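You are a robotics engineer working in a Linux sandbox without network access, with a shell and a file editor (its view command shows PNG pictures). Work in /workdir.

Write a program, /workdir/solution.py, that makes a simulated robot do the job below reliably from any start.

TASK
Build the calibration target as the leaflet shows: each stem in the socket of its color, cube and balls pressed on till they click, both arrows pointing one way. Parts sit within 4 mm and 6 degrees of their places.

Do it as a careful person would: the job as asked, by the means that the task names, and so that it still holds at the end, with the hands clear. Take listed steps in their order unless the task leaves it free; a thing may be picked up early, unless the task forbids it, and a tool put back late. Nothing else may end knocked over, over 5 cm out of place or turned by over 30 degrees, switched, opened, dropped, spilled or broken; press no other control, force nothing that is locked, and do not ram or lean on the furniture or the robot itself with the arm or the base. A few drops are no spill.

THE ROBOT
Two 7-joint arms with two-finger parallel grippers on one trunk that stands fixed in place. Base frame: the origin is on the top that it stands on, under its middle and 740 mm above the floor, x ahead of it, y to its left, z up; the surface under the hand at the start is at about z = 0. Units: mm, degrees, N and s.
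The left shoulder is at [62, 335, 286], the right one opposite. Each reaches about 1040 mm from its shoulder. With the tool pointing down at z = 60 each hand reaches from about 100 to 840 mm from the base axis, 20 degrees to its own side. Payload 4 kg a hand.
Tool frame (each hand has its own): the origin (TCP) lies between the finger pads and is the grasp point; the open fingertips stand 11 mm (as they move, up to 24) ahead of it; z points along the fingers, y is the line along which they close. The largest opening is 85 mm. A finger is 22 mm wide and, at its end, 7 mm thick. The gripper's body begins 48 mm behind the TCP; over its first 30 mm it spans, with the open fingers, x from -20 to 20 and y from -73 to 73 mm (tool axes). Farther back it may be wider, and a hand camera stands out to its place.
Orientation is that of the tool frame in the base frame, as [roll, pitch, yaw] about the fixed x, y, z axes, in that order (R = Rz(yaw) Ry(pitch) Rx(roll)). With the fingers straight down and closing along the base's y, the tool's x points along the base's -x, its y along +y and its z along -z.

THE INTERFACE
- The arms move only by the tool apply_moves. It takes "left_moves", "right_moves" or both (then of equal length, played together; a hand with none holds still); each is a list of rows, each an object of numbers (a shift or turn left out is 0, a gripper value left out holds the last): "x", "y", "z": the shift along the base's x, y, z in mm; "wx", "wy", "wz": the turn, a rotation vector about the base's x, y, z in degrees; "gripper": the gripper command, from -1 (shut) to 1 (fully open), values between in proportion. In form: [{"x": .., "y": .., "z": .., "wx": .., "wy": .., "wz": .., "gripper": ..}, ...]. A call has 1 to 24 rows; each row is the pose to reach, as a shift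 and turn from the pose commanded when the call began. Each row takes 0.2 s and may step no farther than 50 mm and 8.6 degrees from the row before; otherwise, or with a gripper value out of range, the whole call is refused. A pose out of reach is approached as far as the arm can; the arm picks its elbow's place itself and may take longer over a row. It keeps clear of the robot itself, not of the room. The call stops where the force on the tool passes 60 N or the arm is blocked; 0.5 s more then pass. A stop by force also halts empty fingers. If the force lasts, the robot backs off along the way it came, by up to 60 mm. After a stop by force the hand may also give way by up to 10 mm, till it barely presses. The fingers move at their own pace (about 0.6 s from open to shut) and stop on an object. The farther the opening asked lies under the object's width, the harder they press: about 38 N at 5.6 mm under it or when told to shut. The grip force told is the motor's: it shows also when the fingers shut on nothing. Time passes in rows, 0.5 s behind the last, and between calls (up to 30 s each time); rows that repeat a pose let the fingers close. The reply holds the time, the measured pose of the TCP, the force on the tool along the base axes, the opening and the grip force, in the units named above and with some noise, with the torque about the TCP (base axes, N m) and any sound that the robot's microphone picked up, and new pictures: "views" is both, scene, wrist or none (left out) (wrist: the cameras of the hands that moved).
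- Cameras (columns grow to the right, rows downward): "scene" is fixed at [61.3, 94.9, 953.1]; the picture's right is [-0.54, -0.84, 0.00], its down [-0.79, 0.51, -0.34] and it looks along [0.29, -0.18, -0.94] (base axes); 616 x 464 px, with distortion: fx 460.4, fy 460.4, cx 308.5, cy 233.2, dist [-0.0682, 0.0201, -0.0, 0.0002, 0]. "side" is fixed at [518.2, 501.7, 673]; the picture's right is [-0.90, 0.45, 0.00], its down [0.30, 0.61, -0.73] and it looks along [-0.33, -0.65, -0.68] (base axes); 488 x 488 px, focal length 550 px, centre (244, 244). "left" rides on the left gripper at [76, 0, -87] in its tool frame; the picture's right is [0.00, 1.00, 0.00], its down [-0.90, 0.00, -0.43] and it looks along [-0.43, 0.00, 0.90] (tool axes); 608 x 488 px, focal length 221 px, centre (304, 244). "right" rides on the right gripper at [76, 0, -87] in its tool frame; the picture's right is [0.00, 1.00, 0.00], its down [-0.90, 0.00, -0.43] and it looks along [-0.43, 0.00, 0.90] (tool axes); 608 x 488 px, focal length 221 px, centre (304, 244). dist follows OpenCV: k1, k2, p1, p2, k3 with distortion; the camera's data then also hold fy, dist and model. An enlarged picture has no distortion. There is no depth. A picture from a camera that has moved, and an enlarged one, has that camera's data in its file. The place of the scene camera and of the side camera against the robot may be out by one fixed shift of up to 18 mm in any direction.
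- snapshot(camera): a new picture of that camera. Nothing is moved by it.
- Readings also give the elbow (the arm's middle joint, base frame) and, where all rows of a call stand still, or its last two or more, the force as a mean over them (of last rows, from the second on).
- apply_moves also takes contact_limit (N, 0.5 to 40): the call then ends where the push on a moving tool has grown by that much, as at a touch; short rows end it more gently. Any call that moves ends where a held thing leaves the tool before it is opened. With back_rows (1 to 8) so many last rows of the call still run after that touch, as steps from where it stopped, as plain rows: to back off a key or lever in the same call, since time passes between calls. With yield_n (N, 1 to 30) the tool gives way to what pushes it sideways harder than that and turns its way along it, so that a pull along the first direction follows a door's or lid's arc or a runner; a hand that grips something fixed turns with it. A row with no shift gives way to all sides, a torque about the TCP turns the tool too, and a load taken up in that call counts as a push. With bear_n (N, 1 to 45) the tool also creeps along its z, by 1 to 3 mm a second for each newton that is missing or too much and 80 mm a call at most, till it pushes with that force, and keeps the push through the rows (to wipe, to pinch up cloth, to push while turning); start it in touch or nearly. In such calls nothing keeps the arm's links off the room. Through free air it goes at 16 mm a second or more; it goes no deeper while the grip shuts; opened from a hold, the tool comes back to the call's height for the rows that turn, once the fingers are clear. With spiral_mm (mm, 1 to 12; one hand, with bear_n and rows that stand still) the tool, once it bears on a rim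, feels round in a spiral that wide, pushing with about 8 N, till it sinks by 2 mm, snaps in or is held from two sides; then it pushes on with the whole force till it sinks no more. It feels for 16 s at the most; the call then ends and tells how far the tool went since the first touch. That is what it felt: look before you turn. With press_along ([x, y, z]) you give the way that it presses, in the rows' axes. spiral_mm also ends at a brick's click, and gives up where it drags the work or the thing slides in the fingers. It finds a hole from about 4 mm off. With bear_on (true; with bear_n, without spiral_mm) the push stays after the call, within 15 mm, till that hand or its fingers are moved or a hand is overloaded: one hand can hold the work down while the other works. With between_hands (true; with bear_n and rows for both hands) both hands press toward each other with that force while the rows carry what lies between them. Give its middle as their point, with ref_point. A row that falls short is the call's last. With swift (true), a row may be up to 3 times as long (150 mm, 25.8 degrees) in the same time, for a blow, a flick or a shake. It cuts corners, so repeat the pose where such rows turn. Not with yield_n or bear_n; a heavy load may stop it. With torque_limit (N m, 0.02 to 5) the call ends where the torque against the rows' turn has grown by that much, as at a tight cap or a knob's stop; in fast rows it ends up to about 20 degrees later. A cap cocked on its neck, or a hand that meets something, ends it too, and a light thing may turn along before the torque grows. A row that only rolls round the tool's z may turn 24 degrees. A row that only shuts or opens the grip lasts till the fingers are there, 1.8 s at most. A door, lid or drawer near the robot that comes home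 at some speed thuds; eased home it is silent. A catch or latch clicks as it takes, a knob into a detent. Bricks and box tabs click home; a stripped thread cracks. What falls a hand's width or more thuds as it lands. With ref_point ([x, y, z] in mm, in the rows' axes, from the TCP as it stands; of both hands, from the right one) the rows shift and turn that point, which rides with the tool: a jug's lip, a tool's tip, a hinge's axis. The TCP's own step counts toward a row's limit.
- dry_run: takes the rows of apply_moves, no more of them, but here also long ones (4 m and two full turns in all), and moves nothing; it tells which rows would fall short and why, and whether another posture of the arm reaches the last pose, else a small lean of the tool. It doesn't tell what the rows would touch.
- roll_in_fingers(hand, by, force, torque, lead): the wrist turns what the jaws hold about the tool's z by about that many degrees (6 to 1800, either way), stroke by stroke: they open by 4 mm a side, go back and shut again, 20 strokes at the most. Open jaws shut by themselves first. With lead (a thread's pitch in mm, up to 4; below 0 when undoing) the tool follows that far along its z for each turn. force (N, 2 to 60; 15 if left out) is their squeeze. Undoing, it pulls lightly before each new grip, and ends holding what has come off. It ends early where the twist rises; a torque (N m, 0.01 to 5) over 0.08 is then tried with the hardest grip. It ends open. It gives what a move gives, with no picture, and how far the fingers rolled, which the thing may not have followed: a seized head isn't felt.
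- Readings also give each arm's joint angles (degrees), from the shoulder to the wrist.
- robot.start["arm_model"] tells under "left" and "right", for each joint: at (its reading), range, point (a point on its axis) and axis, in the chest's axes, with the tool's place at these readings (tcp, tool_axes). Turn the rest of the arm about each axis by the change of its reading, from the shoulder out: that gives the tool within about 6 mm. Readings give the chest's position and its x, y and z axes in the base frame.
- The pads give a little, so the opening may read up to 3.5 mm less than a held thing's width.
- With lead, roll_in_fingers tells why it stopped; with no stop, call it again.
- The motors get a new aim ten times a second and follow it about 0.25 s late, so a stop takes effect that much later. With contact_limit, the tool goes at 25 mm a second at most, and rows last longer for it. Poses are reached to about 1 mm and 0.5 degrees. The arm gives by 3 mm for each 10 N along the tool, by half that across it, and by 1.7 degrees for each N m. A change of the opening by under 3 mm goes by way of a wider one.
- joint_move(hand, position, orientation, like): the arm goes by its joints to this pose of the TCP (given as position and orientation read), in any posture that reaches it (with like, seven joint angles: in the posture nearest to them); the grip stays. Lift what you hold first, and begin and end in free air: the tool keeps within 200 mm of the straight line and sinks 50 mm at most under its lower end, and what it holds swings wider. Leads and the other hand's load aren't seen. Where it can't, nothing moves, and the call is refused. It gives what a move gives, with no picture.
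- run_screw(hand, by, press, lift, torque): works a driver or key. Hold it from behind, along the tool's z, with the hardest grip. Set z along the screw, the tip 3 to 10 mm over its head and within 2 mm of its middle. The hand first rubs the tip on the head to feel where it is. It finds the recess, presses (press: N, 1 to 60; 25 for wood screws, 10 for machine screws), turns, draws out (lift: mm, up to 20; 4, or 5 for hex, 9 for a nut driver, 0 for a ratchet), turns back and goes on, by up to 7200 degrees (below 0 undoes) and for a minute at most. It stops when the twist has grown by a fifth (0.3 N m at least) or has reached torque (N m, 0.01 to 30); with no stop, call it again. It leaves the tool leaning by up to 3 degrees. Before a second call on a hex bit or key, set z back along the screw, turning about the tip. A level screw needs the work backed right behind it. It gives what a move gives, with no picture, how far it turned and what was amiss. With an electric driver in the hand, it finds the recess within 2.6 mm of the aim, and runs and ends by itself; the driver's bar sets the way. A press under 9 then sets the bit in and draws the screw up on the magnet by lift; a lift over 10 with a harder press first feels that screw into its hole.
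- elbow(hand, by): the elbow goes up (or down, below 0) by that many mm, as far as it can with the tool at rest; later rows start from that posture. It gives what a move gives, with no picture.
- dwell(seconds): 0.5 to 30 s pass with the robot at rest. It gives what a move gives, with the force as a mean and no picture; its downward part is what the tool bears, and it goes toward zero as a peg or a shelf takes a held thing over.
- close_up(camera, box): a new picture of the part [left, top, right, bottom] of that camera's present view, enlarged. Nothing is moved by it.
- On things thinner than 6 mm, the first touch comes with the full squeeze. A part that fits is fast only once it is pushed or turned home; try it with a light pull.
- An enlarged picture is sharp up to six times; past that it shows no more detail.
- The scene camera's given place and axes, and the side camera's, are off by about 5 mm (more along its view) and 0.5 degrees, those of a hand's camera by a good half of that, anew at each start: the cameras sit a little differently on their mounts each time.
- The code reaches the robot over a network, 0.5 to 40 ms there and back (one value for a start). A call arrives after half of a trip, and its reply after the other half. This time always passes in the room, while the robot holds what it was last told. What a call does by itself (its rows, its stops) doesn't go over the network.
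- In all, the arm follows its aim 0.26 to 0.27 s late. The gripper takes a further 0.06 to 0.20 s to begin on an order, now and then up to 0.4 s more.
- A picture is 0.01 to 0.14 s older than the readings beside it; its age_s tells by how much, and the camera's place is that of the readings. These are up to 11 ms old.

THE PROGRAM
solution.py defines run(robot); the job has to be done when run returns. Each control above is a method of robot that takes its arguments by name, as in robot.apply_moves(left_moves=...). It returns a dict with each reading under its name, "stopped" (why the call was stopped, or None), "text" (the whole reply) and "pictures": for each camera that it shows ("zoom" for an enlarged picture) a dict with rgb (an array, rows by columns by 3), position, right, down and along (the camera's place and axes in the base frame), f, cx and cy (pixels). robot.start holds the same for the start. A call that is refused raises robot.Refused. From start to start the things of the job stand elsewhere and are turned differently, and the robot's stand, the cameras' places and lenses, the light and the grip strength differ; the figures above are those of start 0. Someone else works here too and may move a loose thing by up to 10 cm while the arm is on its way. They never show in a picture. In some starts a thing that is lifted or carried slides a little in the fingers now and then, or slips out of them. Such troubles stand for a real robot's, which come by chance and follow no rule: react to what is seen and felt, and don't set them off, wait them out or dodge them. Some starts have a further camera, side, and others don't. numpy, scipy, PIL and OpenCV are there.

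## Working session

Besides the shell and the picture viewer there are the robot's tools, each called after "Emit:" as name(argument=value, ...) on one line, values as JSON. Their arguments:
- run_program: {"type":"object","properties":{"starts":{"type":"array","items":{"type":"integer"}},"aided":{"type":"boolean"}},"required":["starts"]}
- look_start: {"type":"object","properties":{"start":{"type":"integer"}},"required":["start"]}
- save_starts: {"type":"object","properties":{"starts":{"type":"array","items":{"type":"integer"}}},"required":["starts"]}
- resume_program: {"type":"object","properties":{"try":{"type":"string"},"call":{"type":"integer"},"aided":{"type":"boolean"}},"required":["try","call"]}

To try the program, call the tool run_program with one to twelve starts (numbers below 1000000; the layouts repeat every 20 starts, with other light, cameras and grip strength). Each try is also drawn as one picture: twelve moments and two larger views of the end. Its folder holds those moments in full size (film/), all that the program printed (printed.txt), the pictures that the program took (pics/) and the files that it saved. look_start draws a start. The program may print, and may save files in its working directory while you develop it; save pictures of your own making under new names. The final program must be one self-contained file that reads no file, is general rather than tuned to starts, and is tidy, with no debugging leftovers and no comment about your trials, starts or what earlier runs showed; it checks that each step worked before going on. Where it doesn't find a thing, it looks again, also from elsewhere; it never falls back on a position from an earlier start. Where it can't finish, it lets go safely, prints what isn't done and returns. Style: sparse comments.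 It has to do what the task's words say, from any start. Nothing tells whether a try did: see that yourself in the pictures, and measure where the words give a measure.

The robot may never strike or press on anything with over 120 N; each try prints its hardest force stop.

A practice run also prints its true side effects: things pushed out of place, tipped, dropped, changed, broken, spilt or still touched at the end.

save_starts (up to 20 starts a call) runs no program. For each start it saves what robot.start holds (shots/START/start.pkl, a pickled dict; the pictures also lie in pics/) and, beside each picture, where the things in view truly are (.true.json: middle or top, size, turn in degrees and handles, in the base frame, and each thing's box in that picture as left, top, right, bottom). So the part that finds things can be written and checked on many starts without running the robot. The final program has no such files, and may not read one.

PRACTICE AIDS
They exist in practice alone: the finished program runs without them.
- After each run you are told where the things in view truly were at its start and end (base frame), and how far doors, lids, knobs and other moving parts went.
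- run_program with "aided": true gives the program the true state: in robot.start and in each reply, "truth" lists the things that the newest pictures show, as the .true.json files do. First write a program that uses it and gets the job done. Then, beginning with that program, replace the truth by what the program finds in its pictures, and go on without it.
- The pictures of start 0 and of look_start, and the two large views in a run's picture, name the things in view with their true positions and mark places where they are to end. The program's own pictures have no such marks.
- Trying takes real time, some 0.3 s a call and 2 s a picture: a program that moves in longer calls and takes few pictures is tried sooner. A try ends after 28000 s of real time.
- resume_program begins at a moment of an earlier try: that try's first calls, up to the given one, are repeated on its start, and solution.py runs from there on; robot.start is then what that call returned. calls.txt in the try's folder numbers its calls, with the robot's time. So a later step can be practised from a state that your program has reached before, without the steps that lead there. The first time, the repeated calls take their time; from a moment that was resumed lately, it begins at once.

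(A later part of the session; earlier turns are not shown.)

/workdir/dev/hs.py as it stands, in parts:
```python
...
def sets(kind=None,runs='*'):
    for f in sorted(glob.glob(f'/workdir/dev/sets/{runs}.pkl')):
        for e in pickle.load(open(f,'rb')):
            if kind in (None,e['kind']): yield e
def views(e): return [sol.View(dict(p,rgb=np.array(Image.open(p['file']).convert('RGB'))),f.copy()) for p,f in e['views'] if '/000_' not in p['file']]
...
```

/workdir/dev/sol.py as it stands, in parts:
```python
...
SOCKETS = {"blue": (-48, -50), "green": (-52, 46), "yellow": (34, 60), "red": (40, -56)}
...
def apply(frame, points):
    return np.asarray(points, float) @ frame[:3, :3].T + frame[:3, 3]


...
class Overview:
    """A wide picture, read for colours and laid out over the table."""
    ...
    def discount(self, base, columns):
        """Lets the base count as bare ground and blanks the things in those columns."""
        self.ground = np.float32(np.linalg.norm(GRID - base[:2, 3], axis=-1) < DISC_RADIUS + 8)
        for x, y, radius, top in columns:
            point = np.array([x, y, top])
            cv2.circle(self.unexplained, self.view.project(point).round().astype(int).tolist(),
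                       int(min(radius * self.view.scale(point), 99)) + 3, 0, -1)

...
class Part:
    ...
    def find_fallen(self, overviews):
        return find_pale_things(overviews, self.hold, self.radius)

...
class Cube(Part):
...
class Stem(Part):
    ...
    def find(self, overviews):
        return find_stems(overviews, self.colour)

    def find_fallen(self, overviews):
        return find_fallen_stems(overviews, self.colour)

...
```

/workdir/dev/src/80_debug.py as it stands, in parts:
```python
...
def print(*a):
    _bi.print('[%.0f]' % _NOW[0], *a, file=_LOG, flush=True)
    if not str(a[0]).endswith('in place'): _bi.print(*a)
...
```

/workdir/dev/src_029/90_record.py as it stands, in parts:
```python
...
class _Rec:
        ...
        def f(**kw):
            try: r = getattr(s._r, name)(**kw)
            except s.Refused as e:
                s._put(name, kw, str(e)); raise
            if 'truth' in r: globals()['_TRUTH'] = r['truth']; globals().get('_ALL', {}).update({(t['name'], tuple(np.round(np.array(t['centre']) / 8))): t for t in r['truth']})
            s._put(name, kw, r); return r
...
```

```bash
cd /workdir/dev; sed -n 1,370p src/40_job.py
```

```text
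# ---------------------------------------------------------------- the job

VANTAGES = [(390, 170, 0), (300, 70, -20), (420, 330, 50), (350, 20, -70), (260, 60, 50), (480, 170, 0)]
FEELERS = [(0, 0), (0, 0), (1.2, 0), (-1.2, 0), (0, 1.2), (0, -1.2)]
SPARE_PLACES = list(product(range(170, 520, 60), range(-360, 361, 60)))
ELBOW_ROOM = 250.0
ATTEMPTS = 30


def spun(frame, spins):
    return [frame @ turn(z=spin) for spin in spins]


def alike(arm, grasp, others):
    """Whether any of the other pairs of arm and grasp is about the same."""
    return any(arm is other and gap(grasp, frame)[0] < 25 and gap(grasp, frame)[1] < 20 for other, frame in others)


def same_spot(grasp, other):
    """Whether the fingertips come down on about the same places."""
    return abs(grasp[:3, 1] @ other[:3, 1]) > 0.98 and np.linalg.norm(apply(grasp, 15 * Z) - apply(other, 15 * Z)) < 7


class Job:
    def __init__(self, robot):
        self.robot = robot
        readings = dict(robot.start)
        self.table = table_depth([Overview(View(readings["pictures"][name])) for name in ("scene", "left", "right")])
        self.arms = [Arm(robot, name, readings, self.over_table) for name in ("left", "right")]
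        self.stems = [Stem(colour) for colour in STEM_LENGTH]
        self.parts = [Cube(), *self.stems, *map(Ball, reversed(self.stems))]
        self.spare_places = [point for point in SPARE_PLACES
                             if all(math.dist(point, arm.shoulder[:2]) > ELBOW_ROOM for arm in self.arms)]
        self.base = self.scene_frame = None
        self.clutter = self.body = np.zeros((0, 4))
        self.vantages = cycle(VANTAGES)
        self.mistaken = []
        self.once_bare = None
        self.survey_due, self.fallen = True, False

    # Getting about

    def other(self, arm):
        return self.arms[arm is self.arms[0]]

    def over_table(self, tool):
        """Draws a pose toward the trunk until the hand is clear of any wall at the table's edge."""
        for share in np.arange(1, 0.7, -0.02):
            point = share * tool[:2, 3]
            if look_up(self.table, point) > 105:
                break
        return pose((*point, tool[2, 3]), tool[:3, :3])

    def clear_of_walls(self, points):
        return (look_up(self.table, points[points[:, 0] > 150]) > 0).all()

    def base_columns(self):
        """The disc, the peg and the sockets."""
        x, y = self.base[:2, 3]
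        sockets = [(*apply(self.base, (*at, 0))[:2], SOCKET_RADIUS, SOCKET_TOP) for at in SOCKETS.values()]
        return np.array([(x, y, DISC_RADIUS, DISC_TOP), (x, y, 10, PEG_TOP), *sockets])

    def things(self, but=None):
        columns = [part.columns() for part in self.parts if part is not but and part.pose is not None and not part.arm]
        return np.vstack([np.zeros((0, 4)) if self.base is None else self.base_columns(), *columns])

    def obstacles(self):
        return np.vstack([self.clutter, self.things()])

    def loads(self, arm):
        return [part for part in self.parts if part.arm is arm]

    def extent(self, arm):
        """Points on the hand and on what it holds, in the tool frame."""
        loads = [apply(part.held, part.hull()) for part in self.loads(arm)]
        return np.vstack([hand_points(min(arm.width, FULL_WIDTH)), *loads])

    def safe_height(self, arm, points, start, end):
        columns = self.obstacles()
        return max(tool[2, 3] + headroom(apply(tool, points), columns, 25.0) + 22 for tool in arm.sweep(start, end))

    def detours(self, arm, start, end):
        """Places to go by, for turning the hand away from the robot's body."""
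        leave, enter = ([shift(x=250 - frame[0, 3]) @ frame] * int(frame[0, 3] < 230) for frame in (start, end))
        hub = [self.over_table(hand_pose((400, 120 * arm.side, 0), -30 * arm.side))]
        yield []
        yield from filter(None, (enter, leave, leave and enter and leave + enter, hub, leave + hub + enter))

    def route(self, arm, target, above=0.0, before=(), points=None):
        """Waypoints over everything to above the target, from where the arm can go down to it."""
        start = before[-1] if before else arm.aim
        points = self.extent(arm) if points is None else points
        for detour in self.detours(arm, start, target):
            way = [start]
            for stop in detour + [shift(z=above) @ target]:
                height = self.safe_height(arm, points, way[-1], stop)
                way += [raised(way[-1], height)] * int(height > way[-1][2, 3] + 1) + [raised(stop, height)]
            indoors = all(self.clear_of_walls(apply(stop, points)) for stop in detour + [target])
            apart = not any(self.other(arm).near_park(apply(tool, points))
                            for leg in zip(way[1:], way[2:] or way[1:]) for tool in arm.sweep(*leg))
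            if indoors and apart and arm.can_follow([*before, *way[1:], target]):
                return way[1:]
        return None

    def follow(self, arm, way, width=None):
        for frame in way:
            if max(gap(arm.aim, frame)) > 1.5:
                arm.move(frame, width=width)

    def travel(self, arm, target):
        self.make_room(arm)
        way = self.route(arm, target)
        if way is None:
            raise Trouble(f"the {arm.name} arm finds no way")
        self.follow(arm, way + [target])

    def park(self, arm):
        if not arm.parked:
            with suppress(Trouble):
                self.follow(arm, self.route(arm, arm.park) or [])
        if not arm.parked or arm.wound_up:
            arm.swing_to_park()

    def make_room(self, arm=None):
        """Parks every arm but that one."""
        for other in self.arms * 2:
            if other is not arm and not other.parked:
                self.park(other)

    def lower(self, arm, target):
        """Straight down; near anything the arm goes slowly and stops at a touch."""
        room = headroom(apply(target, self.extent(arm)), self.obstacles()) + 6
        if arm.aim[2, 3] > target[2, 3] + room + 10:
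            arm.move(shift(z=max(room, 0)) @ target, 30.0)
        else:
            self.follow(arm, [raised(target, arm.aim[2, 3])])
        if room > 0:
            arm.move(target, 5.0, contact_limit=7)

    # Finding things

    def survey(self, wanted=None):
        """Looks over the table, from other places each time."""
        self.make_room()
        overviews = [Overview(View(self.robot.snapshot(camera="scene")["pictures"]["scene"], self.scene_frame))]
        x, y, yaw = next(self.vantages)
        for arm in self.arms:
            with suppress(Trouble):
                self.travel(arm, self.over_table(hand_pose((x, y * arm.side, 370), yaw * arm.side)))
                overviews.append(Overview(arm.look()))
                arm.balance = overviews[-1].view.balance
        if self.scene_frame is None:
            self.scene_frame = line_up(*overviews)
        self.place_base(overviews)
        built = np.vstack([self.base_columns()[1:]] + [part.columns() for part in self.parts if part.done])
        for overview in overviews:
            overview.discount(self.base, built)
        self.assign(overviews, wanted)
        self.map_clutter(overviews)
        self.survey_due = False

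    def place_base(self, overviews):
        """Keeps the base's place unless another fits the pictures better."""
        def support(frame):
            return sum(locate([overview.view], self.base_outline, frame, (5, 5, 5, 0, 0, 3), 4.0)[1]
                       for overview in overviews)

        base = find_base(overviews)
        if base is not None and (self.base is None or support(base) > support(self.base) + 0.2):
            self.set_base(base)
        if self.base is None:
            raise Trouble("the base is not seen")

    def assign(self, overviews, wanted):
        """Gives each loose part a place; the wanted one is also sought as if it had fallen."""
        loose = [part for part in self.parts if not part.done and not part.arm]
        former, taken = [part.pose for part in loose], []
        for part, place in zip(loose, former):
            found = [(frame, False) for frame in part.find(overviews)]
            found += [(frame, True) for frame in part.find_fallen(overviews)] if part is wanted else []
            found = [(frame, doubtful) for frame, doubtful in found if look_up(self.table, part.middle(frame)) > 60
                     and all(gap(frame, other)[0] > 20 for other in taken)]
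            part.pose, part.doubtful = min(found, default=(None, False), key=lambda entry: (
                self.unlikeliness(part.middle(entry[0])), place is not None and gap(entry[0], place)[0] > 25))
            taken += [part.pose] if part.pose is not None else []
        if not self.fallen:
            self.once_bare = np.maximum(bare_table(overviews), overviews[0].ground)
            for frame in taken:
                self.once_bare[np.linalg.norm(GRID - frame[:2, 3], axis=-1) < 22] = 1
            self.once_bare = round_mean(self.once_bare, 0, 10)

    def unlikeliness(self, spot):
        """What was there before anything fell is hardly a fallen part."""
        misses = sum(np.hypot(*(spot - other)[:2]) < 25 for other in self.mistaken)
        return misses + 1.5 * (self.fallen and look_up(self.once_bare, spot) < 0.85)

    def map_clutter(self, overviews):
        columns = clutter(overviews, GRID[::6, ::6], 10.0, range(5, TALLEST, 15))
        known = [(part.pose, 42) for part in self.parts if part.pose is not None and not (part.arm or part.doubtful)]
        for frame, radius in known + [(self.base, DISC_RADIUS + 15)]:
            near = np.linalg.norm(columns[:, :2] - frame[:2, 3], axis=1) < radius
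            columns[near, 3] = np.minimum(columns[near, 3], HOLDER_TOP if 3 < frame[2, 3] < 10 else 0)
        # The arms keep clear of the robot's own body by themselves.
        trunk = np.array([(-30, 0)] + [arm.shoulder[:2] for arm in self.arms])
        own = distances(columns, trunk) < 105
        self.body = columns[own & (columns[:, 3] > CUBE_SIDE)] + (0, 0, 8, 0)
        columns[own, 3] = np.minimum(columns[own, 3], CUBE_SIDE)
        self.clutter = columns[columns[:, 3] > 0]

    def give_up_place(self, part, why):
        self.mistaken.append(part.middle(part.pose))
        part.pose = None
        raise Trouble(why)

    def set_base(self, base):
        for part in self.parts:
            if part.done:
                part.pose = base @ inverse(self.base) @ part.pose
        self.base = base

    def base_outline(self, eye):
        return base_outline(eye, [stem.colour for stem in self.stems if not stem.done])

    def calibrate(self, arm):
        """Finds how the hand's camera sits, from three looks at the base."""
        views = []
        bearing = heading(self.base[:3, 3] - arm.shoulder)
        for wind, back, height in ((85, 60, 190), (0, 0, 135), (-85, 30, 150)):
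            self.travel(arm, hand_pose(self.base[:3, 3] + height * Z, bearing + wind * arm.side) @ shift(x=-back))
            if not views:
                self.check_base(arm, 5.0)
            views.append(arm.look(self.base[:3, 3] + 20 * Z, 105))

        def place(values, view):
            return view.frame @ inverse(view.frame @ nudge(values[:6])) @ self.base @ flat(values[6:8], values[8])

        def misses(values):
            return np.ravel([view.project(apply(place(values, view), corners)) - view.project(apply(frame, corners))
                             for view, frame in zip(views, seen)])

        corners = np.c_[list(SOCKETS.values()), [SOCKET_TOP] * 4]
        seen = [search([view], self.base_outline, [self.base], (5, 5, 5, 0, 0, 3), 18, 3)[0] for view in views]
        spread = np.array([5, 5, 5, 0.6, 0.6, 0.6, 10, 10, 5])
        values, support = fit(views, self.base_outline, place, spread, 2.0, solve(misses, 0 * spread, spread, 1e3, 1))
        if support < 0.7:
            raise Trouble("the base is not seen clearly")
        arm.mount = arm.mount @ nudge(values[:6])
        self.set_base(self.base @ flat(values[6:8], values[8]))

    def check_base(self, arm, reach=3.0):
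        """Updates the base from where the hand is; gives whether it has stayed in its place."""
        view, spread = arm.look(), (5, 5, 0, 0, 0, 3)
        base, support = locate([view], self.base_outline, self.base, spread, reach)
        guess = find_base([Overview(view)]) if support < 0.6 else None
        if guess is not None:
            base, support = max((base, support), locate([view], self.base_outline, guess, spread, 5.0),
                                key=lambda found: found[1])
        if support < 0.3:
            self.survey_due = True
            if lean(view.frame) < 130:  # so flat a look shows too little
                return True
            raise Trouble("the base is not where it was")
        stayed = max(gap(base, self.base)) < 5
        self.set_base(base)
        return stayed

    def inspect(self, arm, part):
        """Finds an upright part again from close by."""
        view, expected = arm.look(), part.pose
        overview = Overview(view)
        overview.discount(self.base, self.base_columns()[1:])
        found = sorted(part.find([overview]), key=lambda frame: gap(frame, expected)[0])
        for guess in sorted(found[:3] + [expected], key=lambda frame: gap(frame, expected)[0] > 25):
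            frame, support = part.resting(view, guess)
            if support > 0.45 and gap(frame, expected)[0] < 150:
                frame, support = part.resting(part.close_up(arm, frame), frame)
            if support > 0.72 and gap(frame, expected)[0] < 25:
                part.pose = frame
                return
            if support > 0.72 and gap(frame, expected)[0] < 150:
                self.give_up_place(part, "it is not where it was")
        part.doubtful = True
        raise Trouble("it is not seen standing where it was expected")

    def examine(self, part):
        """Finds how a part lies, from looks all round it."""
        spot, views, overviews = part.middle(part.pose), [], []
        arms = sorted(self.arms, key=lambda arm: np.linalg.norm(spot - arm.shoulder))
        for arm, wind in product(arms, (-115, 0, 115, 60, -60)):
            away = (spot - arm.shoulder) * (1, 1, 0)
            above = spot + unit(away) * max(0, ELBOW_ROOM - np.linalg.norm(away)) + 120 * Z
            above[0] = max(above[0], 150)
            tool = self.over_table(hand_pose(above, heading(above - arm.shoulder) + wind, 10) @ shift(x=30))
            with suppress(Trouble):
                self.travel(arm, raised(tool, self.safe_height(arm, hand_points(FULL_WIDTH), tool, tool)))
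                if arm.width < FULL_WIDTH - 5:
                    arm.grip(FULL_WIDTH)
                views.append(arm.look(spot, 0.5 * part.height + 35))
                overviews.append(Overview(arm.look()))
            if len(views) == 3:
                break
        frame, support = part.recognise(views, spot, self.base @ part.seat) if views else (None, 0)
        if support < part.least_support:
            self.give_up_place(part, "it is not where it was expected")
        part.pose = frame
        self.map_surroundings(part, overviews)

    def map_surroundings(self, part, overviews):
        """Replaces the rough clutter next to a part by a fine map of where the fingers cannot go."""
        own = part.columns()
        rough = distances(self.clutter, own) < part.radius + 16
        self.clutter = self.clutter[~rough | (self.clutter[:, 3] > own[:, 3].max() + 50)]
        steps = np.arange(-100, 100, 3.0)
        grid = np.stack(np.meshgrid(steps, steps), -1) + part.middle(part.pose)[:2]
        columns = clutter(overviews, grid, 3.0, (6, 13, 20))
        away = distances(columns, own) - part.radius
        on_table = apply(part.pose, part.hull())[:, 2].min() < 8
        outside = distances(columns, self.base[None, :2, 3]) > DISC_RADIUS + 5
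        part.surroundings = columns[(away > 4) & (away < 40) & outside & on_table]

    # Choosing how to hold a part

    def cost(self, arm, tool, part, things, strict):
        """With strict, the hand must be well clear of everything."""
        strain = arm.strain(tool)
        if strain == math.inf:
            return strain
        points = apply(tool, hand_points(part.opening))
        if self.other(arm).near_park(points + 100 * Z):
            return math.inf
        known, vague = intrusion(points, things), intrusion(points, self.clutter)
        clash = max(4 * known[:TIPS].max(), known[TIPS:].max() + 6, 0)
        clash += min(np.maximum(intrusion(points[:FINGERS], part.surroundings), 0).sum() / 3, 4)
        if strict and (clash > 0 or vague.max() > 0):
            return math.inf
        return strain + 400 * clash + crowding(np.max([known, vague, intrusion(points, self.body)], 0))

    def placings(self, arm, part, held, goal, strict=False):
        """The hand's poses with the part in any of the goal's poses and their costs, the best first."""
        things, tips, costs = self.things(part), hand_points(part.width)[:TIPS], []
        for frame in goal:
            tool = frame @ inverse(held)
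            camera_low = max(0.0, -tool[2, 0]) * (frame[2, 3] > DISC_TOP)
            if apply(tool, tips)[:, 2].min() > -1.5:
                costs.append((self.cost(arm, tool, part, things, strict) + abs(arm.twist(arm.aim, tool)) / 5
                              + 400 * camera_low ** 2, tool))
        return sorted((entry for entry in costs if entry[0] < math.inf), key=lambda entry: entry[0])

    def options(self, part, frames, goal, strict):
        """Cost, arm, grasp, placings and frame for taking the part from any of the frames to the goal."""
        things, options, loosely = self.things(part), [], lean(goal[0]) > UPRIGHT
        for arm in self.arms:
            known = {}
            for frame in frames:
                for grasp in part.grasps(frame, loosely):
                    cost, held = self.cost(arm, grasp, part, things, strict), inverse(grasp) @ frame
                    if cost == math.inf:
                        continue
                    key = tuple(np.round(held[:3, 2] if len(goal) > 4 else held.ravel(), 1))
                    if key not in known:
                        known[key] = self.placings(arm, part, held, goal, strict)
                    if known[key]:
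                        cost += known[key][0][0] + max(abs(arm.twist(arm.aim, grasp)), gap(arm.aim, grasp)[1]) / 3
                        cost += 60 * arm.parked + 2000 * alike(arm, grasp, part.failed_grasps)
                        cost += 500 * sum(same_spot(grasp, other) for _, other in part.failed_grasps)
                        options.append((cost, arm, grasp, known[key], frame))
        return sorted(options, key=lambda option: option[0])

    def free_poses(self, part, frames):
        """Those of the part's poses that are well clear of everything and of where it is, the nearest first."""
```

```bash
cd /workdir/dev; sed -n 371,720p src/40_job.py
```

```text
        columns = np.vstack([self.clutter, self.things()])
        free = [frame for frame in frames if headroom(apply(shift(z=4) @ frame, part.spine()), columns, 50.0) < 0]
        return sorted(free, key=lambda frame: gap(frame, part.pose)[0])

    def stopovers(self, part, goal):
        """Free places to lay a part, turned so that it can be brought to the goal from there."""
        frames = [part.lying(point, yaw) for point in self.spare_places for yaw in range(0, 360, 45)]
        frames = self.free_poses(part, frames)
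        options = self.options(part, frames, goal, True)
        options.sort(key=lambda option: option[0] + gap(option[4], part.pose)[0])
        best = {}
        for frame in [option[4] for option in options[:100]] or frames:
            best.setdefault(round(heading(frame[:3, 2])) % 360, frame)
        return list(best.values())

    def seats(self, part):
        return spun(self.base @ part.seat, part.spins)

    def goals(self, part):
        """Where a part may go next, and whether the hand must be well clear for that.

        A fallen cube or ball is first stood on the table; if need be, a fallen part is laid elsewhere before that.
        """
        goals = [self.seats(part)]
        if lean(part.pose) > UPRIGHT:
            if part.stands:
                places = self.free_poses(part, [flat(point) for point in self.spare_places])
                goals = [spun(frame, Part.spins) for frame in places[:6:2]] + goals
            yield from product(goals, [True])
            for strict, stopover in product((True, False), self.stopovers(part, goals[0])):
                yield spun(stopover, range(0, 360, 90)), strict
        yield goals[0], False

    def plan(self, part):
        """The arm, the grasp, the way to it and where the part then goes."""
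        for goal, strict in self.goals(part):
            blocked = []
            for _, arm, grasp, placings, _ in self.options(part, [part.pose], goal, strict):
                if not alike(arm, grasp, blocked + part.failed_grasps * strict):
                    self.make_room(arm)
                    way, held = self.route(arm, grasp, 65.0), inverse(grasp) @ part.pose
                    loaded = np.vstack([hand_points(part.width), apply(held, part.hull())])
                    for _, tool in placings[:6:2] if way else []:
                        if self.route(arm, tool, part.stroke + 30, way + [grasp], loaded):
                            return arm, grasp, way, min(goal, key=lambda frame: gap(frame, tool @ held)[1])
                    blocked.append((arm, grasp))
        self.give_up_place(part, "it is out of reach")

    # Taking and fitting a part

    def approach(self, part):
        """Brings an open hand round the part, once a look from above it has confirmed the plan."""
        watched = []
        for _ in range(5):
            arm, grasp, way, goal = self.plan(part)
            confirmed = alike(arm, grasp, watched[-1:])
            try:
                if not confirmed:
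                    self.follow(arm, way, part.opening)
                    if abs(arm.width - part.opening) > 4:
                        arm.grip(part.opening)
                if confirmed or part.doubtful or len(watched) > 2 and arm is watched[-1][0]:
                    self.lower(arm, grasp)
                    arm.settle(grasp)
                    return arm, goal
                room = headroom(apply(grasp, self.extent(arm)), self.obstacles(), 25.0)
                self.follow(arm, [shift(z=max(65.0, room + 22)) @ grasp])
            except Trouble:
                part.failed_grasps.append((arm, grasp))
                raise
            self.inspect(arm, part)
            watched.append((arm, grasp))
        raise Trouble("no grasp suits it")

    def fetch(self, part):
        """Grips the part and lifts it; one that lies awkwardly is only moved to a better place."""
        for arm in self.arms:
            if arm.wound_up:
                self.park(arm)
        arm, goal = self.approach(part)
        aside = gap(goal, self.base @ part.seat)[0] > 5
        arm.grip(0)
        if not -4 < arm.width - part.width < (9 if lean(goal) > UPRIGHT else 2.5):
            part.failed_grasps.append((arm, arm.pose))
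            raise Trouble(f"the fingers closed to {arm.width:.0f} mm")
        if aside:
            part.take(arm, part.pose, goal)
            arm.move(shift(z=25) @ arm.aim, 10.0)
            self.put_down(part)
            part.doubtful = lean(goal) > UPRIGHT
            return
        frame, support = locate([part.close_up(arm, part.pose)], part.shown, part.pose, part.give, 1.5,
                                pose(apply(part.pose, part.hold * Z)))
        if support < 0.3:
            part.failed_grasps.append((arm, arm.pose))
            raise Trouble("it does not lie right between the fingers")
        part.take(arm, frame, frame)
        if self.on_seat(part):
            return
        arm.move(shift(z=25) @ arm.aim, 10.0)
        self.check_hold(part)
        expected = arm.pose @ part.held
        support = self.measure_held(part, part.close_up(arm, shift(z=-8) @ expected))
        if support < 0.3 or gap(expected, arm.pose @ part.held)[0] > 7:
            self.put_down(part)
            raise Trouble("it slid in the fingers")

    def on_seat(self, part):
        frame = part.arm.pose @ part.held
        distance, angle = gap(frame, self.base @ part.seat)
        return distance < 5 and (lean(frame) if len(part.spins) > 1 else angle) < 5

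    def bring(self, part):
        """Carries the part over its seat; gives the hand's pose with the part seated."""
        arm = part.arm
        for _ in range(3):
            placings = self.placings(arm, part, part.held, self.seats(part))
            ways = ((self.route(arm, tool, part.stroke + 30), tool) for _, tool in placings)
            way, tool = next((option for option in ways if option[0]), (None, None))
            if way is None:
                self.give_up_hold(part, "its seat is out of reach")
            self.follow(arm, way)
            self.check_hold(part)
            if self.check_base(arm):
                return self.seated_pose(part, self.base @ part.seat, tool)
        raise Trouble("the base does not stay in one place")

    @staticmethod
    def seated_pose(part, seat, near):
        tool = seat @ inverse(part.held)
        spin = twist_between(tool, near) if len(part.spins) > 1 else 0
        return seat @ turn(z=spin) @ inverse(part.held)

    def measure_held(self, part, view, touched=False):
        """A part may have slid down in the fingers; after a touch its height is known instead."""
        tool = part.arm.pose
        guess = tool @ part.held
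        pads = pose(apply(guess, part.hold * Z)) @ turn(z=heading(tool[:3, 1]) - 90)
        spread = (1.0, 0.4, 0.3, 0.3, 0.5, 0.4) if touched else (0.2, 0.4, 0.8, 0.3, 0.5, 0.4)
        slides = np.arange(-6, 6.1, 1.5)[:, None] * X if touched else np.arange(-27, 6.1, 1.5)[:, None] * Z
        guesses = [pads @ pose(slide) @ turn(y=pitch) @ inverse(pads) @ guess
                   for pitch, slide in product(np.arange(-15, 15.1, 1.5), slides)]
        fits = [locate([view], part.outline, frame, spread, 1.5, pads)
                for frame in [guess] + likeliest([view], part.outline, guesses, 0.8, 4)]
        frame, support = max(fits, key=lambda found: found[1] + 0.08 * (found is fits[0]))
        part.held = inverse(tool) @ frame
        return support

    def align(self, part, tool, touched=False):
        """Sees the part and its seat in one picture."""
        arm, seat = part.arm, self.base @ part.seat
        self.lower(arm, shift(z=part.stroke + (10 if touched else 24)) @ tool)
        top = apply(arm.pose @ part.held, part.height * Z)
        view = arm.look((apply(seat, part.stroke * Z) + top) / 2, max(part.seat_view, 0.4 * part.height))
        self.measure_held(part, view, touched)
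        if isinstance(part, Ball):
            stem, here = part.stem, arm.aim
            frame, support = locate([view], stem.shown, self.base @ stem.seat, (1, 1, 0, 0.6, 0.6, 0), 2.5)
            if support > 0.25:
                seat = pose(apply(frame, (stem.height - PIN_LENGTH) * Z))
            elif not touched:
                self.confirm(arm, stem)
                self.travel(arm, here)
        else:
            seat = locate([view], self.base_outline, self.base, (1, 1, 0, 0, 0, 0.3))[0] @ part.seat
        return self.seated_pose(part, seat, tool)

    def press(self, part, tool):
        """Gives whether the part went home. It is pushed hard only once it is well inside."""
        arm = part.arm
        arm.sounds.clear()
        for force, depth in ((9, part.stroke + 10), (20, 14), (35, 22)):
            touched = arm.push(depth, force)
            left = arm.pose[2, 3] - tool[2, 3]
            if arm.sounds and not arm.popped or not part.clicks and left < 2.5:
                return True
            if not touched or left > part.stroke - 4.5:
                return False
        return left < 1.5

    def mount(self, part):
        arm = part.arm
        part.tries += 1
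        if part.tries % 4 == 0:
            self.give_up_hold(part, "it cannot be fitted with this hold")
        if self.on_seat(part) and self.press(part, self.seated_pose(part, self.base @ part.seat, arm.pose)):
            return
        tool = self.align(part, self.bring(part))
        self.check_hold(part)
        for feeler in FEELERS:
            above = pose((*apply(turn(z=heading(tool[:3, 1]) - 90), (*feeler, 0))[:2], part.stroke + 3.5)) @ tool
            arm.move(above, 5.0, contact_limit=7)
            arm.settle(above)
            if self.press(part, tool):
                return
            self.check_hold(part)
            short = arm.pose[2, 3] - tool[2, 3] - part.stroke + 0.5
            if short > -4:
                part.held = inverse(tool) @ shift(z=-short) @ tool @ part.held
            tool = self.align(part, shift(z=max(short, 0)) @ tool, True)
        self.give_up_hold(part, "it does not go in")

    def check_hold(self, part):
        arm, seat = part.arm, self.base @ part.seat
        if arm.width < 3:
            part.doubtful = math.hypot(*difference(arm.pose @ part.held, seat)[:2]) < 10
            part.arm, part.pose, self.fallen = None, seat if part.doubtful else None, True
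            raise Trouble("it slipped out of the fingers")
        if arm.width < part.gripped - 1.5:
            part.held, part.gripped = inverse(arm.pose) @ shift(z=-22) @ arm.pose @ part.held, 0
            self.put_down(part)
            raise Trouble("it slid to the fingertips")

    def release(self, part):
        arm = part.arm
        part.pose = arm.pose @ part.held
        arm.grip(part.opening)
        part.arm = None
        arm.move(shift(z=60) @ arm.pose, 20.0)

    def put_down(self, part):
        """Sets a held part down at its home."""
        arm, tool = part.arm, part.home @ inverse(part.held)
        if np.hypot(*difference(arm.pose, tool)[:2]) > 4:
            above = shift(z=part.stroke + 4) @ tool
            self.travel(arm, shift(z=25) @ above)
            self.check_hold(part)
            self.lower(arm, above)
            arm.settle(above)
        arm.push(arm.pose[2, 3] - tool[2, 3] + 25, 5)
        self.release(part)
        part.pose = part.home

    def give_up_hold(self, part, why):
        part.failed_grasps.append((part.arm, part.home @ inverse(part.held)))
        self.let_go(part)
        raise Trouble(why)

    def seated(self, arm, part):
        """Whether the part is seen on its seat; in doubt the hand looks from other sides."""
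        bearing = heading(self.base[:3, 3] - arm.shoulder)
        for wind in (None, 0, 80, -80):
            with suppress(Trouble):
                if wind is not None:
                    top = apply(self.base @ part.seat, part.height * Z)
                    self.travel(arm, hand_pose((*top[:2], 215), bearing + wind) @ shift(x=-30))
                    self.check_base(arm)
                seat = self.base @ part.seat
                frame, support = locate([part.close_up(arm, seat)], part.shown, seat, part.play, 2.5)
                if support > 0.55 and max(gap(seat, frame)) < 3.5:
                    return True
        return False

    def confirm(self, arm, part):
        part.done = not arm.popped and self.seated(arm, part)
        part.pose, part.doubtful = self.base @ part.seat, not part.done
        if not part.done:
            raise Trouble(f"the {part.name} is not seen home on its seat")

    def recover(self, part):
        """Frees the hands after a step has failed."""
        for arm in self.arms:
            if not arm.parked:
                arm.grip(0 if self.loads(arm) else part.opening)
                with suppress(Trouble):
                    for load in self.loads(arm):
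                        self.check_hold(load)
                with suppress(Trouble):
                    arm.move(raised(arm.aim, self.safe_height(arm, self.extent(arm), arm.aim, arm.aim)), 20.0)

    def let_go(self, part):
        """Frees the hand of a part that cannot be fitted now."""
        with suppress(Trouble):
            self.put_down(part)
        if part.arm:
            with suppress(Trouble):
                part.arm.push(part.arm.pose[2, 3], 5)
                self.release(part)

    def empty_hands(self, but=None):
        for part in self.parts:
            if part.arm and part is not but:
                self.let_go(part)

    def fit_part(self, part):
        self.empty_hands(part)
        if part.pose is None or self.survey_due:
            self.survey(part)
        if part.pose is None:
            raise Trouble("it is not seen")
        if not part.arm:
            if part.doubtful:
                self.examine(part)
            self.fetch(part)
        if part.arm:
            arm = part.arm
            self.mount(part)
            self.release(part)
            self.confirm(arm, part)
            print(f"{part.name}: in place")
            self.mistaken.clear()
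            if not self.missing():
                self.review(arm)

    def review(self, arm):
        """Checks that cube and balls, and so the stems, are still in place."""
        for part in self.parts[::-1]:
            if part.clicks:
                self.confirm(arm, part)

    def missing(self):
        return [part for part in self.parts if not part.done]

    def prepare(self):
        for arm in self.arms:
            arm.swing_to_park()
        waiting = list(self.arms)
        for _ in range(ATTEMPTS):
            try:
                self.survey()
                while waiting:
                    self.calibrate(waiting[-1])
                    waiting.pop()
                return True
            except (Trouble, self.robot.Refused) as trouble:
                print(trouble)
        return False

    def build(self):
        attempts = Counter()
        while self.missing() and max(attempts.values(), default=0) < ATTEMPTS:
            part = self.missing()[0]
            attempts[part] += 1
            try:
                self.fit_part(part)
            except (Trouble, self.robot.Refused) as trouble:
                print(f"{part.name}: {trouble}")
                self.recover(part)

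    def run(self):
        if self.prepare():
            self.build()
        self.empty_hands()
        self.make_room()
        names = ", ".join(part.name for part in self.missing())
        print(f"Not done: {names}" if names else "The target is built.")


def run(robot):
    Job(robot).run()
```

```bash
cd /workdir/dev; cat src/80_debug.py src/85_drop.py.txt src/90_record.py; cat build.sh mkresume.py hs.py t14.py sumry.sh dl.sh; ls sets
```

```text
# ---- dev only
import builtins as _bi
np.set_printoptions(precision=1, suppress=True, linewidth=200)
_NOW = [0.0]
_LOG = open('log.txt', 'w')
def _log(*a): _bi.print('  [%.0f]' % _NOW[0], *a, file=_LOG, flush=True)
def print(*a):
    _bi.print('[%.0f]' % _NOW[0], *a, file=_LOG, flush=True)
    if not str(a[0]).endswith('in place'): _bi.print(*a)
def _p(T): return 'None' if T is None else '(%.1f %.1f %.1f y%.1f l%.1f)' % (*T[:3, 3], heading(T[:3, 0]), lean(T) if lean(T) < 112 else 180 - lean(T))
def _wrap(cls, name, after):
    f = getattr(cls, name)
    def g(*a, **k):
        r = f(*a, **k); after(r, *a, **k); return r
    setattr(cls, name, g)
def _take(r, arm, reply):
    _NOW[0] = reply['time']
    extra = [l for l in reply['text'].split('\n') if l and not l.startswith(('time', 'left_', 'right_', 'chest', 'left joints', 'right joints', 'stops so far'))]
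    extra = [e[:110] if 'changed by as much' not in e else 'TOUCH' for e in extra]
    if extra or reply['stopped']: _log(arm.name, _p(arm.pose), 'F', np.array(reply[arm.name + '_wrist_force']), 'w', arm.width, reply['stopped'] if not extra else extra)
_wrap(Arm, 'take', _take)
_wrap(Arm, 'swing_to_park', lambda r, a: _log('swing', a.name, _p(a.pose), np.round(a.readings[a.name + '_joint angles'])))
_wrap(Job, 'survey', lambda r, j, *a: _log('survey base', _p(j.base), *[p.name[:3] + '?' * int(p.doubtful) + _p(p.pose).replace('.0', '') for p in j.parts if not p.done]))
_sv = Job.survey
def _survey(j, *a):
    _ALL.clear(); return _sv(j, *a)
Job.survey = _survey
_wrap(Job, 'assign', lambda r, j, o, p: p and _log('assign', p.name, p.pose is not None and p.middle(p.pose)[:2], '?' * int(p.doubtful), 'TRUE', *[(t['centre'], t['tilt']) for t in _ALL.values() if t['name'] == ('marker ball' if isinstance(p, Ball) else 'code cube' if isinstance(p, Cube) else p.name) and (t['centre'][2] < 80 or not isinstance(p, Ball))]))
_ALL = {}
_wrap(Job, 'calibrate', lambda r, j, a: _log('calib', a.name, difference(CAMERA_MOUNT, a.mount), _p(j.base), _SUP[-1]))
_wrap(Job, 'plan', lambda r, j, p: _log('plan', p.name, r[0].name, _p(r[1]), 'height %.0f' % r[2][-1][2, 3], len(r[2]), 'goal', _p(r[3])))
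_wrap(Job, 'inspect', lambda r, j, a, p: _log('inspect', _p(p.pose), 'sup', _SUP[-6:], 'TRUE', _true(p, p.pose)))
_wrap(Job, 'fetch', lambda r, j, p: p.arm and _log('fetched', difference(p.pose, p.home), 'sup', _SUP[-3:], 'w', p.arm.width, 'TRUE', _true(p, p.home)))
_wrap(Job, 'examine', lambda r, j, p: _log('examine', _p(p.pose), 'axis %.0f' % heading(p.pose[:3, 2]), 'sup', _SUP[-3:], 'TRUE', _true(p, p.pose)))
_wrap(Job, 'check_base', lambda r, j, *a: _log('base', _p(j.base), r, 'sup', _SUP[-1:]))
_wrap(Job, 'align', lambda r, j, p, t, *a: _log('align', _p(r), 'change', difference(t, r), 'sup', _SUP[-1:]))
_wrap(Job, 'press', lambda r, j, p, t: _log('press', r, difference(t, p.arm.pose)))
_wrap(Job, 'seated', lambda r, j, a, p: _log('seated', r, _SUP[-1], difference(j.base @ p.seat, _LAST[0])))
_SUP = []
_LAST = [None]
_fit = fit
def fit(*a, **k):
    r = _fit(*a, **k); _SUP.append(round(float(r[1]), 2)); return r
_locate = locate
def locate(*a, **k):
    r = _locate(*a, **k); _LAST[0] = r[0]; return r
_TRUTH = []
def _true(part, T):
    c = apply(T, part.height / 2 * Z)
    name = 'marker ball' if isinstance(part, Ball) else 'code cube' if isinstance(part, Cube) else part.name
    t = min((t for t in _TRUTH if t['name'] == name), key=lambda t: np.linalg.norm(c - t['centre']), default=None)
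    return None if t is None else (np.array(t['centre']) - c, t['tilt'])
_mh = Job.measure_held
def _measure(j, part, view, *a):
    old = part.held.copy(); n = len(_SUP); r = _mh(j, part, view, *a); tool = part.arm.pose
    t = _true(part, tool @ old); c = part.height / 2 * Z
    _log('held moved', apply(part.held, c) - apply(old, c), difference(old, part.held)[3:], 'sup', _SUP[n:], 'TRUE', t and (t[0] @ tool[:3, :3], t[1]))
    return r
Job.measure_held = _measure

# ---- dev only: drop parts on purpose
_DROP = {'rng': None, 'count': None, 'done': set(), 'job': None}
_take_part = Part.take
def _take2(part, arm, frame, home):
    _take_part(part, arm, frame, home)
    if _DROP['rng'] is None: _DROP['rng'] = np.random.default_rng(int(abs(arm.pose[0, 3]) * 10 + abs(arm.pose[1, 3]) * 1000))
    rng = _DROP['rng']
    if part.name not in _DROP['done'] and rng.random() < 0.5:
        _DROP['count'] = int(rng.choice([0, 0, 1, 2, 2, 2, 3, 4])); _DROP['part'] = part
    _DROP['done'].add(part.name)
Part.take = _take2
_rows = Arm.rows
_play = Arm.play
def _play2(arm, poses, width=None, **options):
    if _DROP['count'] is not None and _DROP['part'].arm is arm and width is None:
        if _DROP['count'] == 0:
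            _DROP['count'] = None
            poses = poses[:int(_DROP['rng'].integers(len(poses))) + 1]
            poses = (poses + poses[-1:] * 3)[-24:]
            rows = arm.rows(poses); key = arm.name + '_moves'
            for r in rows[key][-4:-2]: r['gripper'] = 2 * (arm.width + 8) / 85 - 1
            for r in rows[key][-2:]: r['gripper'] = -1
            arm.take(arm.robot.apply_moves(**rows)); arm.aim = arm.pose
            _log('DROP', _DROP['part'].name, _p(arm.pose), arm.width)
            raise Trouble('(dropped on purpose)')
        _DROP['count'] -= 1
    return _play(arm, poses, width, **options)
Arm.play = _play2
def print(*a):
    _bi.print('[%.0f]' % _NOW[0], *a, file=_LOG, flush=True)
    if str(a[0]).startswith(('Not done', 'The target')): _bi.print(*a)


import pickle as _pk, time as _tm, traceback as _tb
np.set_printoptions(precision=1, suppress=True, linewidth=200)
class _Rec:
    def __init__(s, robot):
        s._r = robot; s.Refused = robot.Refused; s.start = robot.start; s._f = open('rec.pkl', 'wb'); s._put('start', {}, robot.start)
    def _put(s, name, kw, r):
        if isinstance(r, dict):
            r = dict(r); r['pictures'] = {c: {k: v for k, v in p.items() if k != 'rgb'} for c, p in r.get('pictures', {}).items()}
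        _pk.dump((name, kw, r), s._f); s._f.flush()
    def __getattr__(s, name):
        def f(**kw):
            try: r = getattr(s._r, name)(**kw)
            except s.Refused as e:
                s._put(name, kw, str(e)); raise
            if 'truth' in r: globals()['_TRUTH'] = r['truth']; globals().get('_ALL', {}).update({(t['name'], tuple(np.round(np.array(t['centre']) / 8))): t for t in r['truth']})
            s._put(name, kw, r); return r
        return f
_run = run
def run(robot):
    t = _tm.time()
    try: _run(_Rec(robot))
    finally: print('real seconds %.0f' % (_tm.time() - t))
#!/bin/bash
# build.sh [files...]  -> solution.py ; no args = program + debug + recorder ; "drop" = also drops parts ; "final" = program alone
cd /workdir
if [ "$1" = final ]; then cat dev/src/[0-5]*.py > solution.py
elif [ "$1" = drop ]; then cat dev/src/[0-5]*.py dev/src/80_debug.py dev/src/85_drop.py.txt dev/src/90_record.py > solution.py
elif [ $# = 0 ]; then cat dev/src/[0-5]*.py dev/src/80_debug.py dev/src/90_record.py > solution.py
else cat dev/src/[0-5]*.py "$@" dev/src/90_record.py > solution.py; fi
cat dev/src/[0-5]*.py > dev/sol.py
python3 -m py_compile solution.py
"""mkresume.py DIR CALL : solution.py = current program + debug, set up to go on from that call of that try"""
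import sys,os,pickle,types,io,contextlib,zlib,base64,subprocess,numpy as np,cv2
from replay import *
name,call=sys.argv[1],int(sys.argv[2]); cache=f'/tmp/res_{name}_{call}.txt'
if not os.path.exists(cache):
    d,recs=records('/workdir/runs/'+name); os.makedirs('/tmp/h_'+name,exist_ok=True); os.chdir('/tmp/h_'+name)
    text=open(d+'/solution.py').read().split('import pickle as _pk')[0]
    m=types.ModuleType('m'); exec(compile(text,'solution','exec'),m.__dict__)
    R=Fake(recs[:call+1],1e9); job=m.Job(R)
    with contextlib.redirect_stdout(io.StringIO()):
        try: job.run()
        except End: pass
    print('time',R.time,[(p.name,p.done,bool(p.arm)) for p in job.parts])
    st=dict(job={k:getattr(job,k) for k in ('base','scene_frame','clutter','body','mistaken','survey_due','fallen')},
            maps={k:getattr(job,k).astype(np.float16) for k in ('table','once_bare')},
            arms=[{k:getattr(a,k) for k in ('mount','balance','park','aim')} for a in job.arms],
            parts=[dict({k:getattr(p,k) for k in ('pose','home','held','gripped','done','doubtful')},arm=p.arm and p.arm.name) for p in job.parts],
            model=recs[0][2]['arm_model'])
    open(cache,'w').write(base64.b64encode(zlib.compress(pickle.dumps(st))).decode())
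subprocess.run(['/workdir/dev/build.sh']+sys.argv[3:])
open('/workdir/solution.py','a').write('''
import zlib as _zl, base64 as _b6
_ST = _pk.loads(_zl.decompress(_b6.b64decode(%r)))
def _run(robot):
    start = dict(robot.dwell(seconds=0.5)); start['arm_model'] = _ST['model']
    start['pictures'] = {c: robot.snapshot(camera=c)['pictures'][c] for c in ('scene', 'left', 'right')}
    robot.start = start; job = Job(robot); job.__dict__.update(_ST['job'])
    job.__dict__.update({k: v.astype(np.float32) for k, v in _ST['maps'].items()})
    for a, s in zip(job.arms, _ST['arms']): a.__dict__.update(s)
    for p, s in zip(job.parts, _ST['parts']): p.__dict__.update(s); p.arm = next((a for a in job.arms if a.name == s['arm']), None)
    job.prepare = lambda: True
    job.run()
''' % open(cache).read())
import pickle,glob,numpy as np,sol
from PIL import Image
from viz import *
def sets(kind=None,runs='*'):
    for f in sorted(glob.glob(f'/workdir/dev/sets/{runs}.pkl')):
        for e in pickle.load(open(f,'rb')):
            if kind in (None,e['kind']): yield e
def views(e): return [sol.View(dict(p,rgb=np.array(Image.open(p['file']).convert('RGB'))),f.copy()) for p,f in e['views'] if '/000_' not in p['file']]
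def tname(n): return 'marker ball' if n.startswith('ball') else 'code cube' if n=='cube' else n
def mkparts():
    stems=[sol.Stem(c) for c in sol.STEM_LENGTH]; return {p.name:p for p in [sol.Cube(),*stems,*map(sol.Ball,reversed(stems))]}
def part_of(e):
    p=mkparts()[e['part']]
    for n,T,done,doubt in e['state']['parts']:
        if n==p.name: p.pose,p.doubtful=T,doubt
    return p
def true_near(e,c):
    ts=[t for t in e['truth'] if t['name']==tname(e['part'])]
    return min(ts,key=lambda t:np.hypot(*(np.array(t['centre'])-c)[:2]),default=None)
from hs import *
import sys,time
want=[int(a) for a in sys.argv[1:]]; ims=[]
for k,e in enumerate(sets('examine')):
    if k in want or not want:
        p=part_of(e); spot=p.middle(p.pose); t=true_near(e,spot); vs=[v for v in views(e) if v.focal[0]>230]; t0=time.time()
        if not vs: print(k,'no views',spot.round()); continue
        T,s=p.recognise(vs,spot,e['state']['base']@p.seat)
        t2=true_near(e,p.middle(T)); near=t is not None and np.hypot(*(t['centre']-spot)[:2])<40
        if near or s>0.4: print(k,p.name[:6],'TRUE' if near else 'none','sup %.2f'%s,t2 and ((p.middle(T)-t2['centre']).round(),round(lean(T)),t2['tilt']),'%.1fs'%(time.time()-t0))
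        for v in vs*bool(want):
            im=show(v,p.outline,T); c=p.middle(T)
            u=v.project(c); r=int(v.scale(c)*(p.height/2+12)); 
            im=cv2.getRectSubPix(im,(2*r,2*r),(float(u[0]),float(u[1]))); ims.append(cv2.resize(im,(300,300)))
if ims: sheet(ims,6)
#!/bin/bash
# sumry.sh RUN : the unusual lines of each log
for d in /workdir/runs/$1*; do echo "== $d"; grep -vE '^  \[[0-9]+\] (swing|survey|base|calib|plan|inspect|fetched|held|align|seated True|press True)|in place$|(snap., |\[).TOUCH.\]$' $d/log.txt | cut -c1-190; grep -E 'held moved' $d/log.txt | python3 -c "
import sys,re
for l in sys.stdin:
    v=[abs(float(x)) for x in re.findall(r'-?\d+\.\d*',l.split('sup')[0])]
    t=[abs(float(x)) for x in re.findall(r'-?\d+\.\d*',l.split('TRUE')[1])]
    if max(v)>0.9 or max(t+[0])>1.4: print(l.strip()[:170])"; done
#!/bin/bash
# dl.sh DIR [t0 t1] : short drop log
awk -F'[][]' -v a=${2:-0} -v b=${3:-99999} '$2>=a && $2<=b' /workdir/runs/$1/log.txt | grep -vE '\] (swing|survey|base|calib|inspect|fetched|held|align|seated True|press True)|(snap., |\[).TOUCH.\]$|on purpose|slipped out|heard: thud|ball on the (.*): in place' | sed -E 's/ball on the (\w+) stem/ball-\1/; s/\.[0-9]([] ,)])/\1/g; s/array//g; s/  +/ /g; s/ height [0-9]+ [0-9]//' | cut -c1-${W:-170}
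019_start20.pkl
019_start25.pkl
019_start27.pkl
019_start30.pkl
019_start32.pkl
019_start34.pkl
019_start35.pkl
019_start38.pkl
028_start154.pkl
028_start218.pkl
028_start46.pkl
029_start24.pkl
034_start54.pkl
034_start56.pkl
first.dat
hues.npy
stats.npy
```

```bash
cd /workdir/dev; ./build.sh; cat > t32.py <<'EOF'
from hs import *
import sys,time
from sol import *
for run in ('034_start54','034_start56'):
    for k,e in enumerate(sets(None,run)):
        print(run,k,e['kind'],e.get('part'),e.get('time'),len(e['views']),[ (t['centre'],t['tilt']) for t in e['truth'] if t['name']=='code cube'][:1])
EOF
python3 t32.py | cut -c1-150 | head -90; cat harvest.py | head -50
```

```text
034_start54 0 survey None None 3 [([377.0, -282.0, 20.0], 0)]
034_start54 1 inspect cube None 3 [([377.0, -282.0, 20.0], 0)]
034_start54 2 inspect cube None 3 [([377.0, -282.0, 20.0], 0)]
034_start54 3 survey cube None 3 [([463.0, -352.0, 20.0], 180)]
034_start54 4 survey cube None 3 [([463.0, -352.0, 20.0], 180)]
034_start54 5 survey cube None 3 [([463.0, -352.0, 20.0], 180)]
034_start54 6 survey cube None 3 [([463.0, -352.0, 20.0], 180)]
034_start54 7 survey cube None 3 [([463.0, -352.0, 20.0], 180)]
034_start54 8 survey cube None 3 [([463.0, -352.0, 20.0], 180)]
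034_start54 9 survey cube None 3 [([463.0, -352.0, 20.0], 180)]
034_start54 10 survey cube None 3 [([463.0, -352.0, 20.0], 180)]
034_start54 11 survey cube None 3 [([463.0, -352.0, 20.0], 180)]
034_start54 12 survey cube None 3 [([463.0, -352.0, 20.0], 180)]
034_start54 13 survey cube None 3 [([463.0, -352.0, 20.0], 180)]
034_start54 14 inspect cube None 1 [([463.0, -352.0, 20.0], 180)]
034_start54 15 examine cube None 9 [([463.0, -352.0, 20.0], 180)]
034_start54 16 survey cube None 2 [([463.0, -352.0, 20.0], 180)]
034_start56 0 survey None None 3 [([451.0, -341.0, 20.0], 0)]
034_start56 1 inspect cube None 3 [([451.0, -341.0, 20.0], 0)]
034_start56 2 inspect cube None 3 [([451.0, -341.0, 20.0], 0)]
034_start56 3 survey cube None 3 [([461.0, -364.0, 27.0], 153)]
034_start56 4 survey cube None 3 [([461.0, -364.0, 27.0], 153)]
034_start56 5 survey cube None 3 [([461.0, -364.0, 27.0], 153)]
034_start56 6 survey cube None 3 [([461.0, -364.0, 27.0], 153)]
034_start56 7 survey cube None 0 [([461.0, -364.0, 27.0], 153)]
"""harvest.py DIR : replays a run and pickles its surveys / examines / inspects with the truth to dev/sets/DIR.pkl"""
import sys,os,pickle,copy,types,io,contextlib,numpy as np,cv2
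from replay import *
cv2.setNumThreads(1)
name=sys.argv[1]; d,recs=records('/workdir/runs/'+name)
os.makedirs('/tmp/h_'+name,exist_ok=True); os.chdir('/tmp/h_'+name)
text=open(d+'/solution.py').read().split('import pickle as _pk')[0]
m=types.ModuleType('m'); exec(compile(text,'solution','exec'),m.__dict__)
R=Fake(recs,float(sys.argv[2]) if len(sys.argv)>2 else 1e9); VIEWS=[]; vi=m.View.__init__; OUT=[]
def init(s,pic,*a,**k):
    vi(s,pic,*a,**k); s.pic={k:v for k,v in pic.items() if k!='rgb'}; VIEWS.append(s)
    for k in range(max(0,len(VIEWS)-30),len(VIEWS)-20): VIEWS[k]=None
m.View.__init__=init
def pack(vs): return [(v.pic,v.frame.copy()) for v in vs if v]
def truth(a,b):
    out={}
    for n,k,r in recs[a:b+1]:
        if isinstance(r,dict):
            for t in r.get('truth',[]): out[(t['name'],tuple(np.round(np.array(t['centre'])/6)))]=t
    return list(out.values())
def state(j): return dict(base=j.base,parts=[(p.name,None if p.pose is None else p.pose.copy(),p.done,p.doubtful) for p in j.parts],clutter=j.clutter.copy(),body=j.body.copy(),table=j.table,mistaken=list(j.mistaken),mounts=[a.mount for a in j.arms])
def hook(kind,get):
    f=getattr(m.Job,kind)
    def g(j,*a):
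        n,i,st,t=len(VIEWS),R.i,state(j),R.time; ok=False
        try: r=f(j,*a); ok=True; return r
        finally:
            part=get(a); vs=VIEWS[n:]
            OUT.append(dict(kind=kind,t=t,call=i,run=name,part=part and part.name,state=st,after=state(j),ok=ok,views=pack(vs),truth=truth(i+1,R.i)))
    setattr(m.Job,kind,g)
hook('survey',lambda a:a[0] if a else None); hook('examine',lambda a:a[0]); hook('inspect',lambda a:a[1])
with contextlib.redirect_stdout(io.StringIO()):
    try: m.Job(R).run()
    except End: pass
os.makedirs('/workdir/dev/sets',exist_ok=True); pickle.dump(OUT,open(f'/workdir/dev/sets/{name}.pkl','wb')); print(name,len(OUT),R.time)
```

```bash
cd /workdir/dev; cat > t32.py <<'EOF'
from hs import *
import sys,time
from sol import *
for e in sets('survey'):
    if e['part']!='cube' or e['t']<30: continue
    vs=views(e)
    if not vs: continue
    ov=[Overview(v) for v in vs]
    base=e['after']['base']
    so=[(*apply(base,(*at,0))[:2],11,32) for at in SOCKETS.values()]+[(*base[:2,3],10,46)]
    for o in ov: o.discount(base,np.array(so))
    c=Cube(); t=[t for t in e['truth'] if t['name']=='code cube']
    if not t: continue
    t=t[0]
    a=[int(np.hypot(*(f[:2,3]-t['centre'][:2]))) for f in c.find(ov)]
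    b=[int(np.hypot(*(f[:2,3]-t['centre'][:2]))) for f in c.find_fallen(ov)]
    print(e['run'],int(e['t']),t['centre'],t['tilt'],a,b)
EOF
python3 t32.py | cut -c1-170
```

```text
019_start27 79 [458.0, -227.0, 20.0] 0 [7] [135, 213, 244, 115, 318, 9, 431, 456]
019_start35 102 [206.0, 54.0, 20.0] 90 [1] [121, 9, 227, 137, 259, 182, 144, 407]
019_start35 165 [205.0, 54.0, 20.0] 90 [6] [260, 186, 123, 342, 122, 234, 331, 321]
019_start35 213 [150.0, 128.0, 20.0] 90 [0] [10, 232, 348, 317, 244, 436, 65, 466]
034_start54 92 [463.0, -352.0, 20.0] 180 [] [338, 243, 421, 73, 259, 9, 470, 164]
034_start54 122 [463.0, -352.0, 20.0] 180 [] [338, 243, 257, 419, 9, 71, 466, 116]
034_start54 147 [463.0, -352.0, 20.0] 180 [] [340, 247, 423, 259, 13, 470, 164, 620]
034_start54 169 [463.0, -352.0, 20.0] 180 [] [340, 421, 257, 9, 73, 239, 481, 500]
034_start54 195 [463.0, -352.0, 20.0] 180 [] [9, 421, 73, 257, 335, 247, 503, 466]
034_start54 218 [463.0, -352.0, 20.0] 180 [] [9, 421, 71, 340, 243, 255, 114, 466]
034_start54 240 [463.0, -352.0, 20.0] 180 [] [340, 73, 243, 421, 259, 9, 470, 164]
034_start54 264 [463.0, -352.0, 20.0] 180 [] [340, 243, 255, 424, 9, 469, 71, 114]
034_start54 289 [463.0, -352.0, 20.0] 180 [] [340, 247, 421, 259, 13, 470, 164, 500]
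034_start54 311 [463.0, -352.0, 20.0] 180 [] [340, 421, 259, 239, 9, 73, 481, 498]
034_start54 338 [463.0, -352.0, 20.0] 180 [42] [9, 421, 73, 335, 257, 247, 500, 466]
034_start54 388 [463.0, -352.0, 20.0] 180 [] [9, 340, 421, 247, 73, 259, 498, 166]
034_start56 97 [461.0, -364.0, 27.0] 153 [] [356, 165, 147, 346, 11, 429, 188, 522]
034_start56 119 [461.0, -364.0, 27.0] 153 [] [165, 341, 352, 5, 190, 150, 539, 432]
034_start56 142 [461.0, -364.0, 27.0] 153 [] [343, 349, 165, 149, 189, 617, 522, 321]
034_start56 163 [461.0, -364.0, 27.0] 153 [] [356, 147, 344, 420, 11, 532, 434, 322]
```

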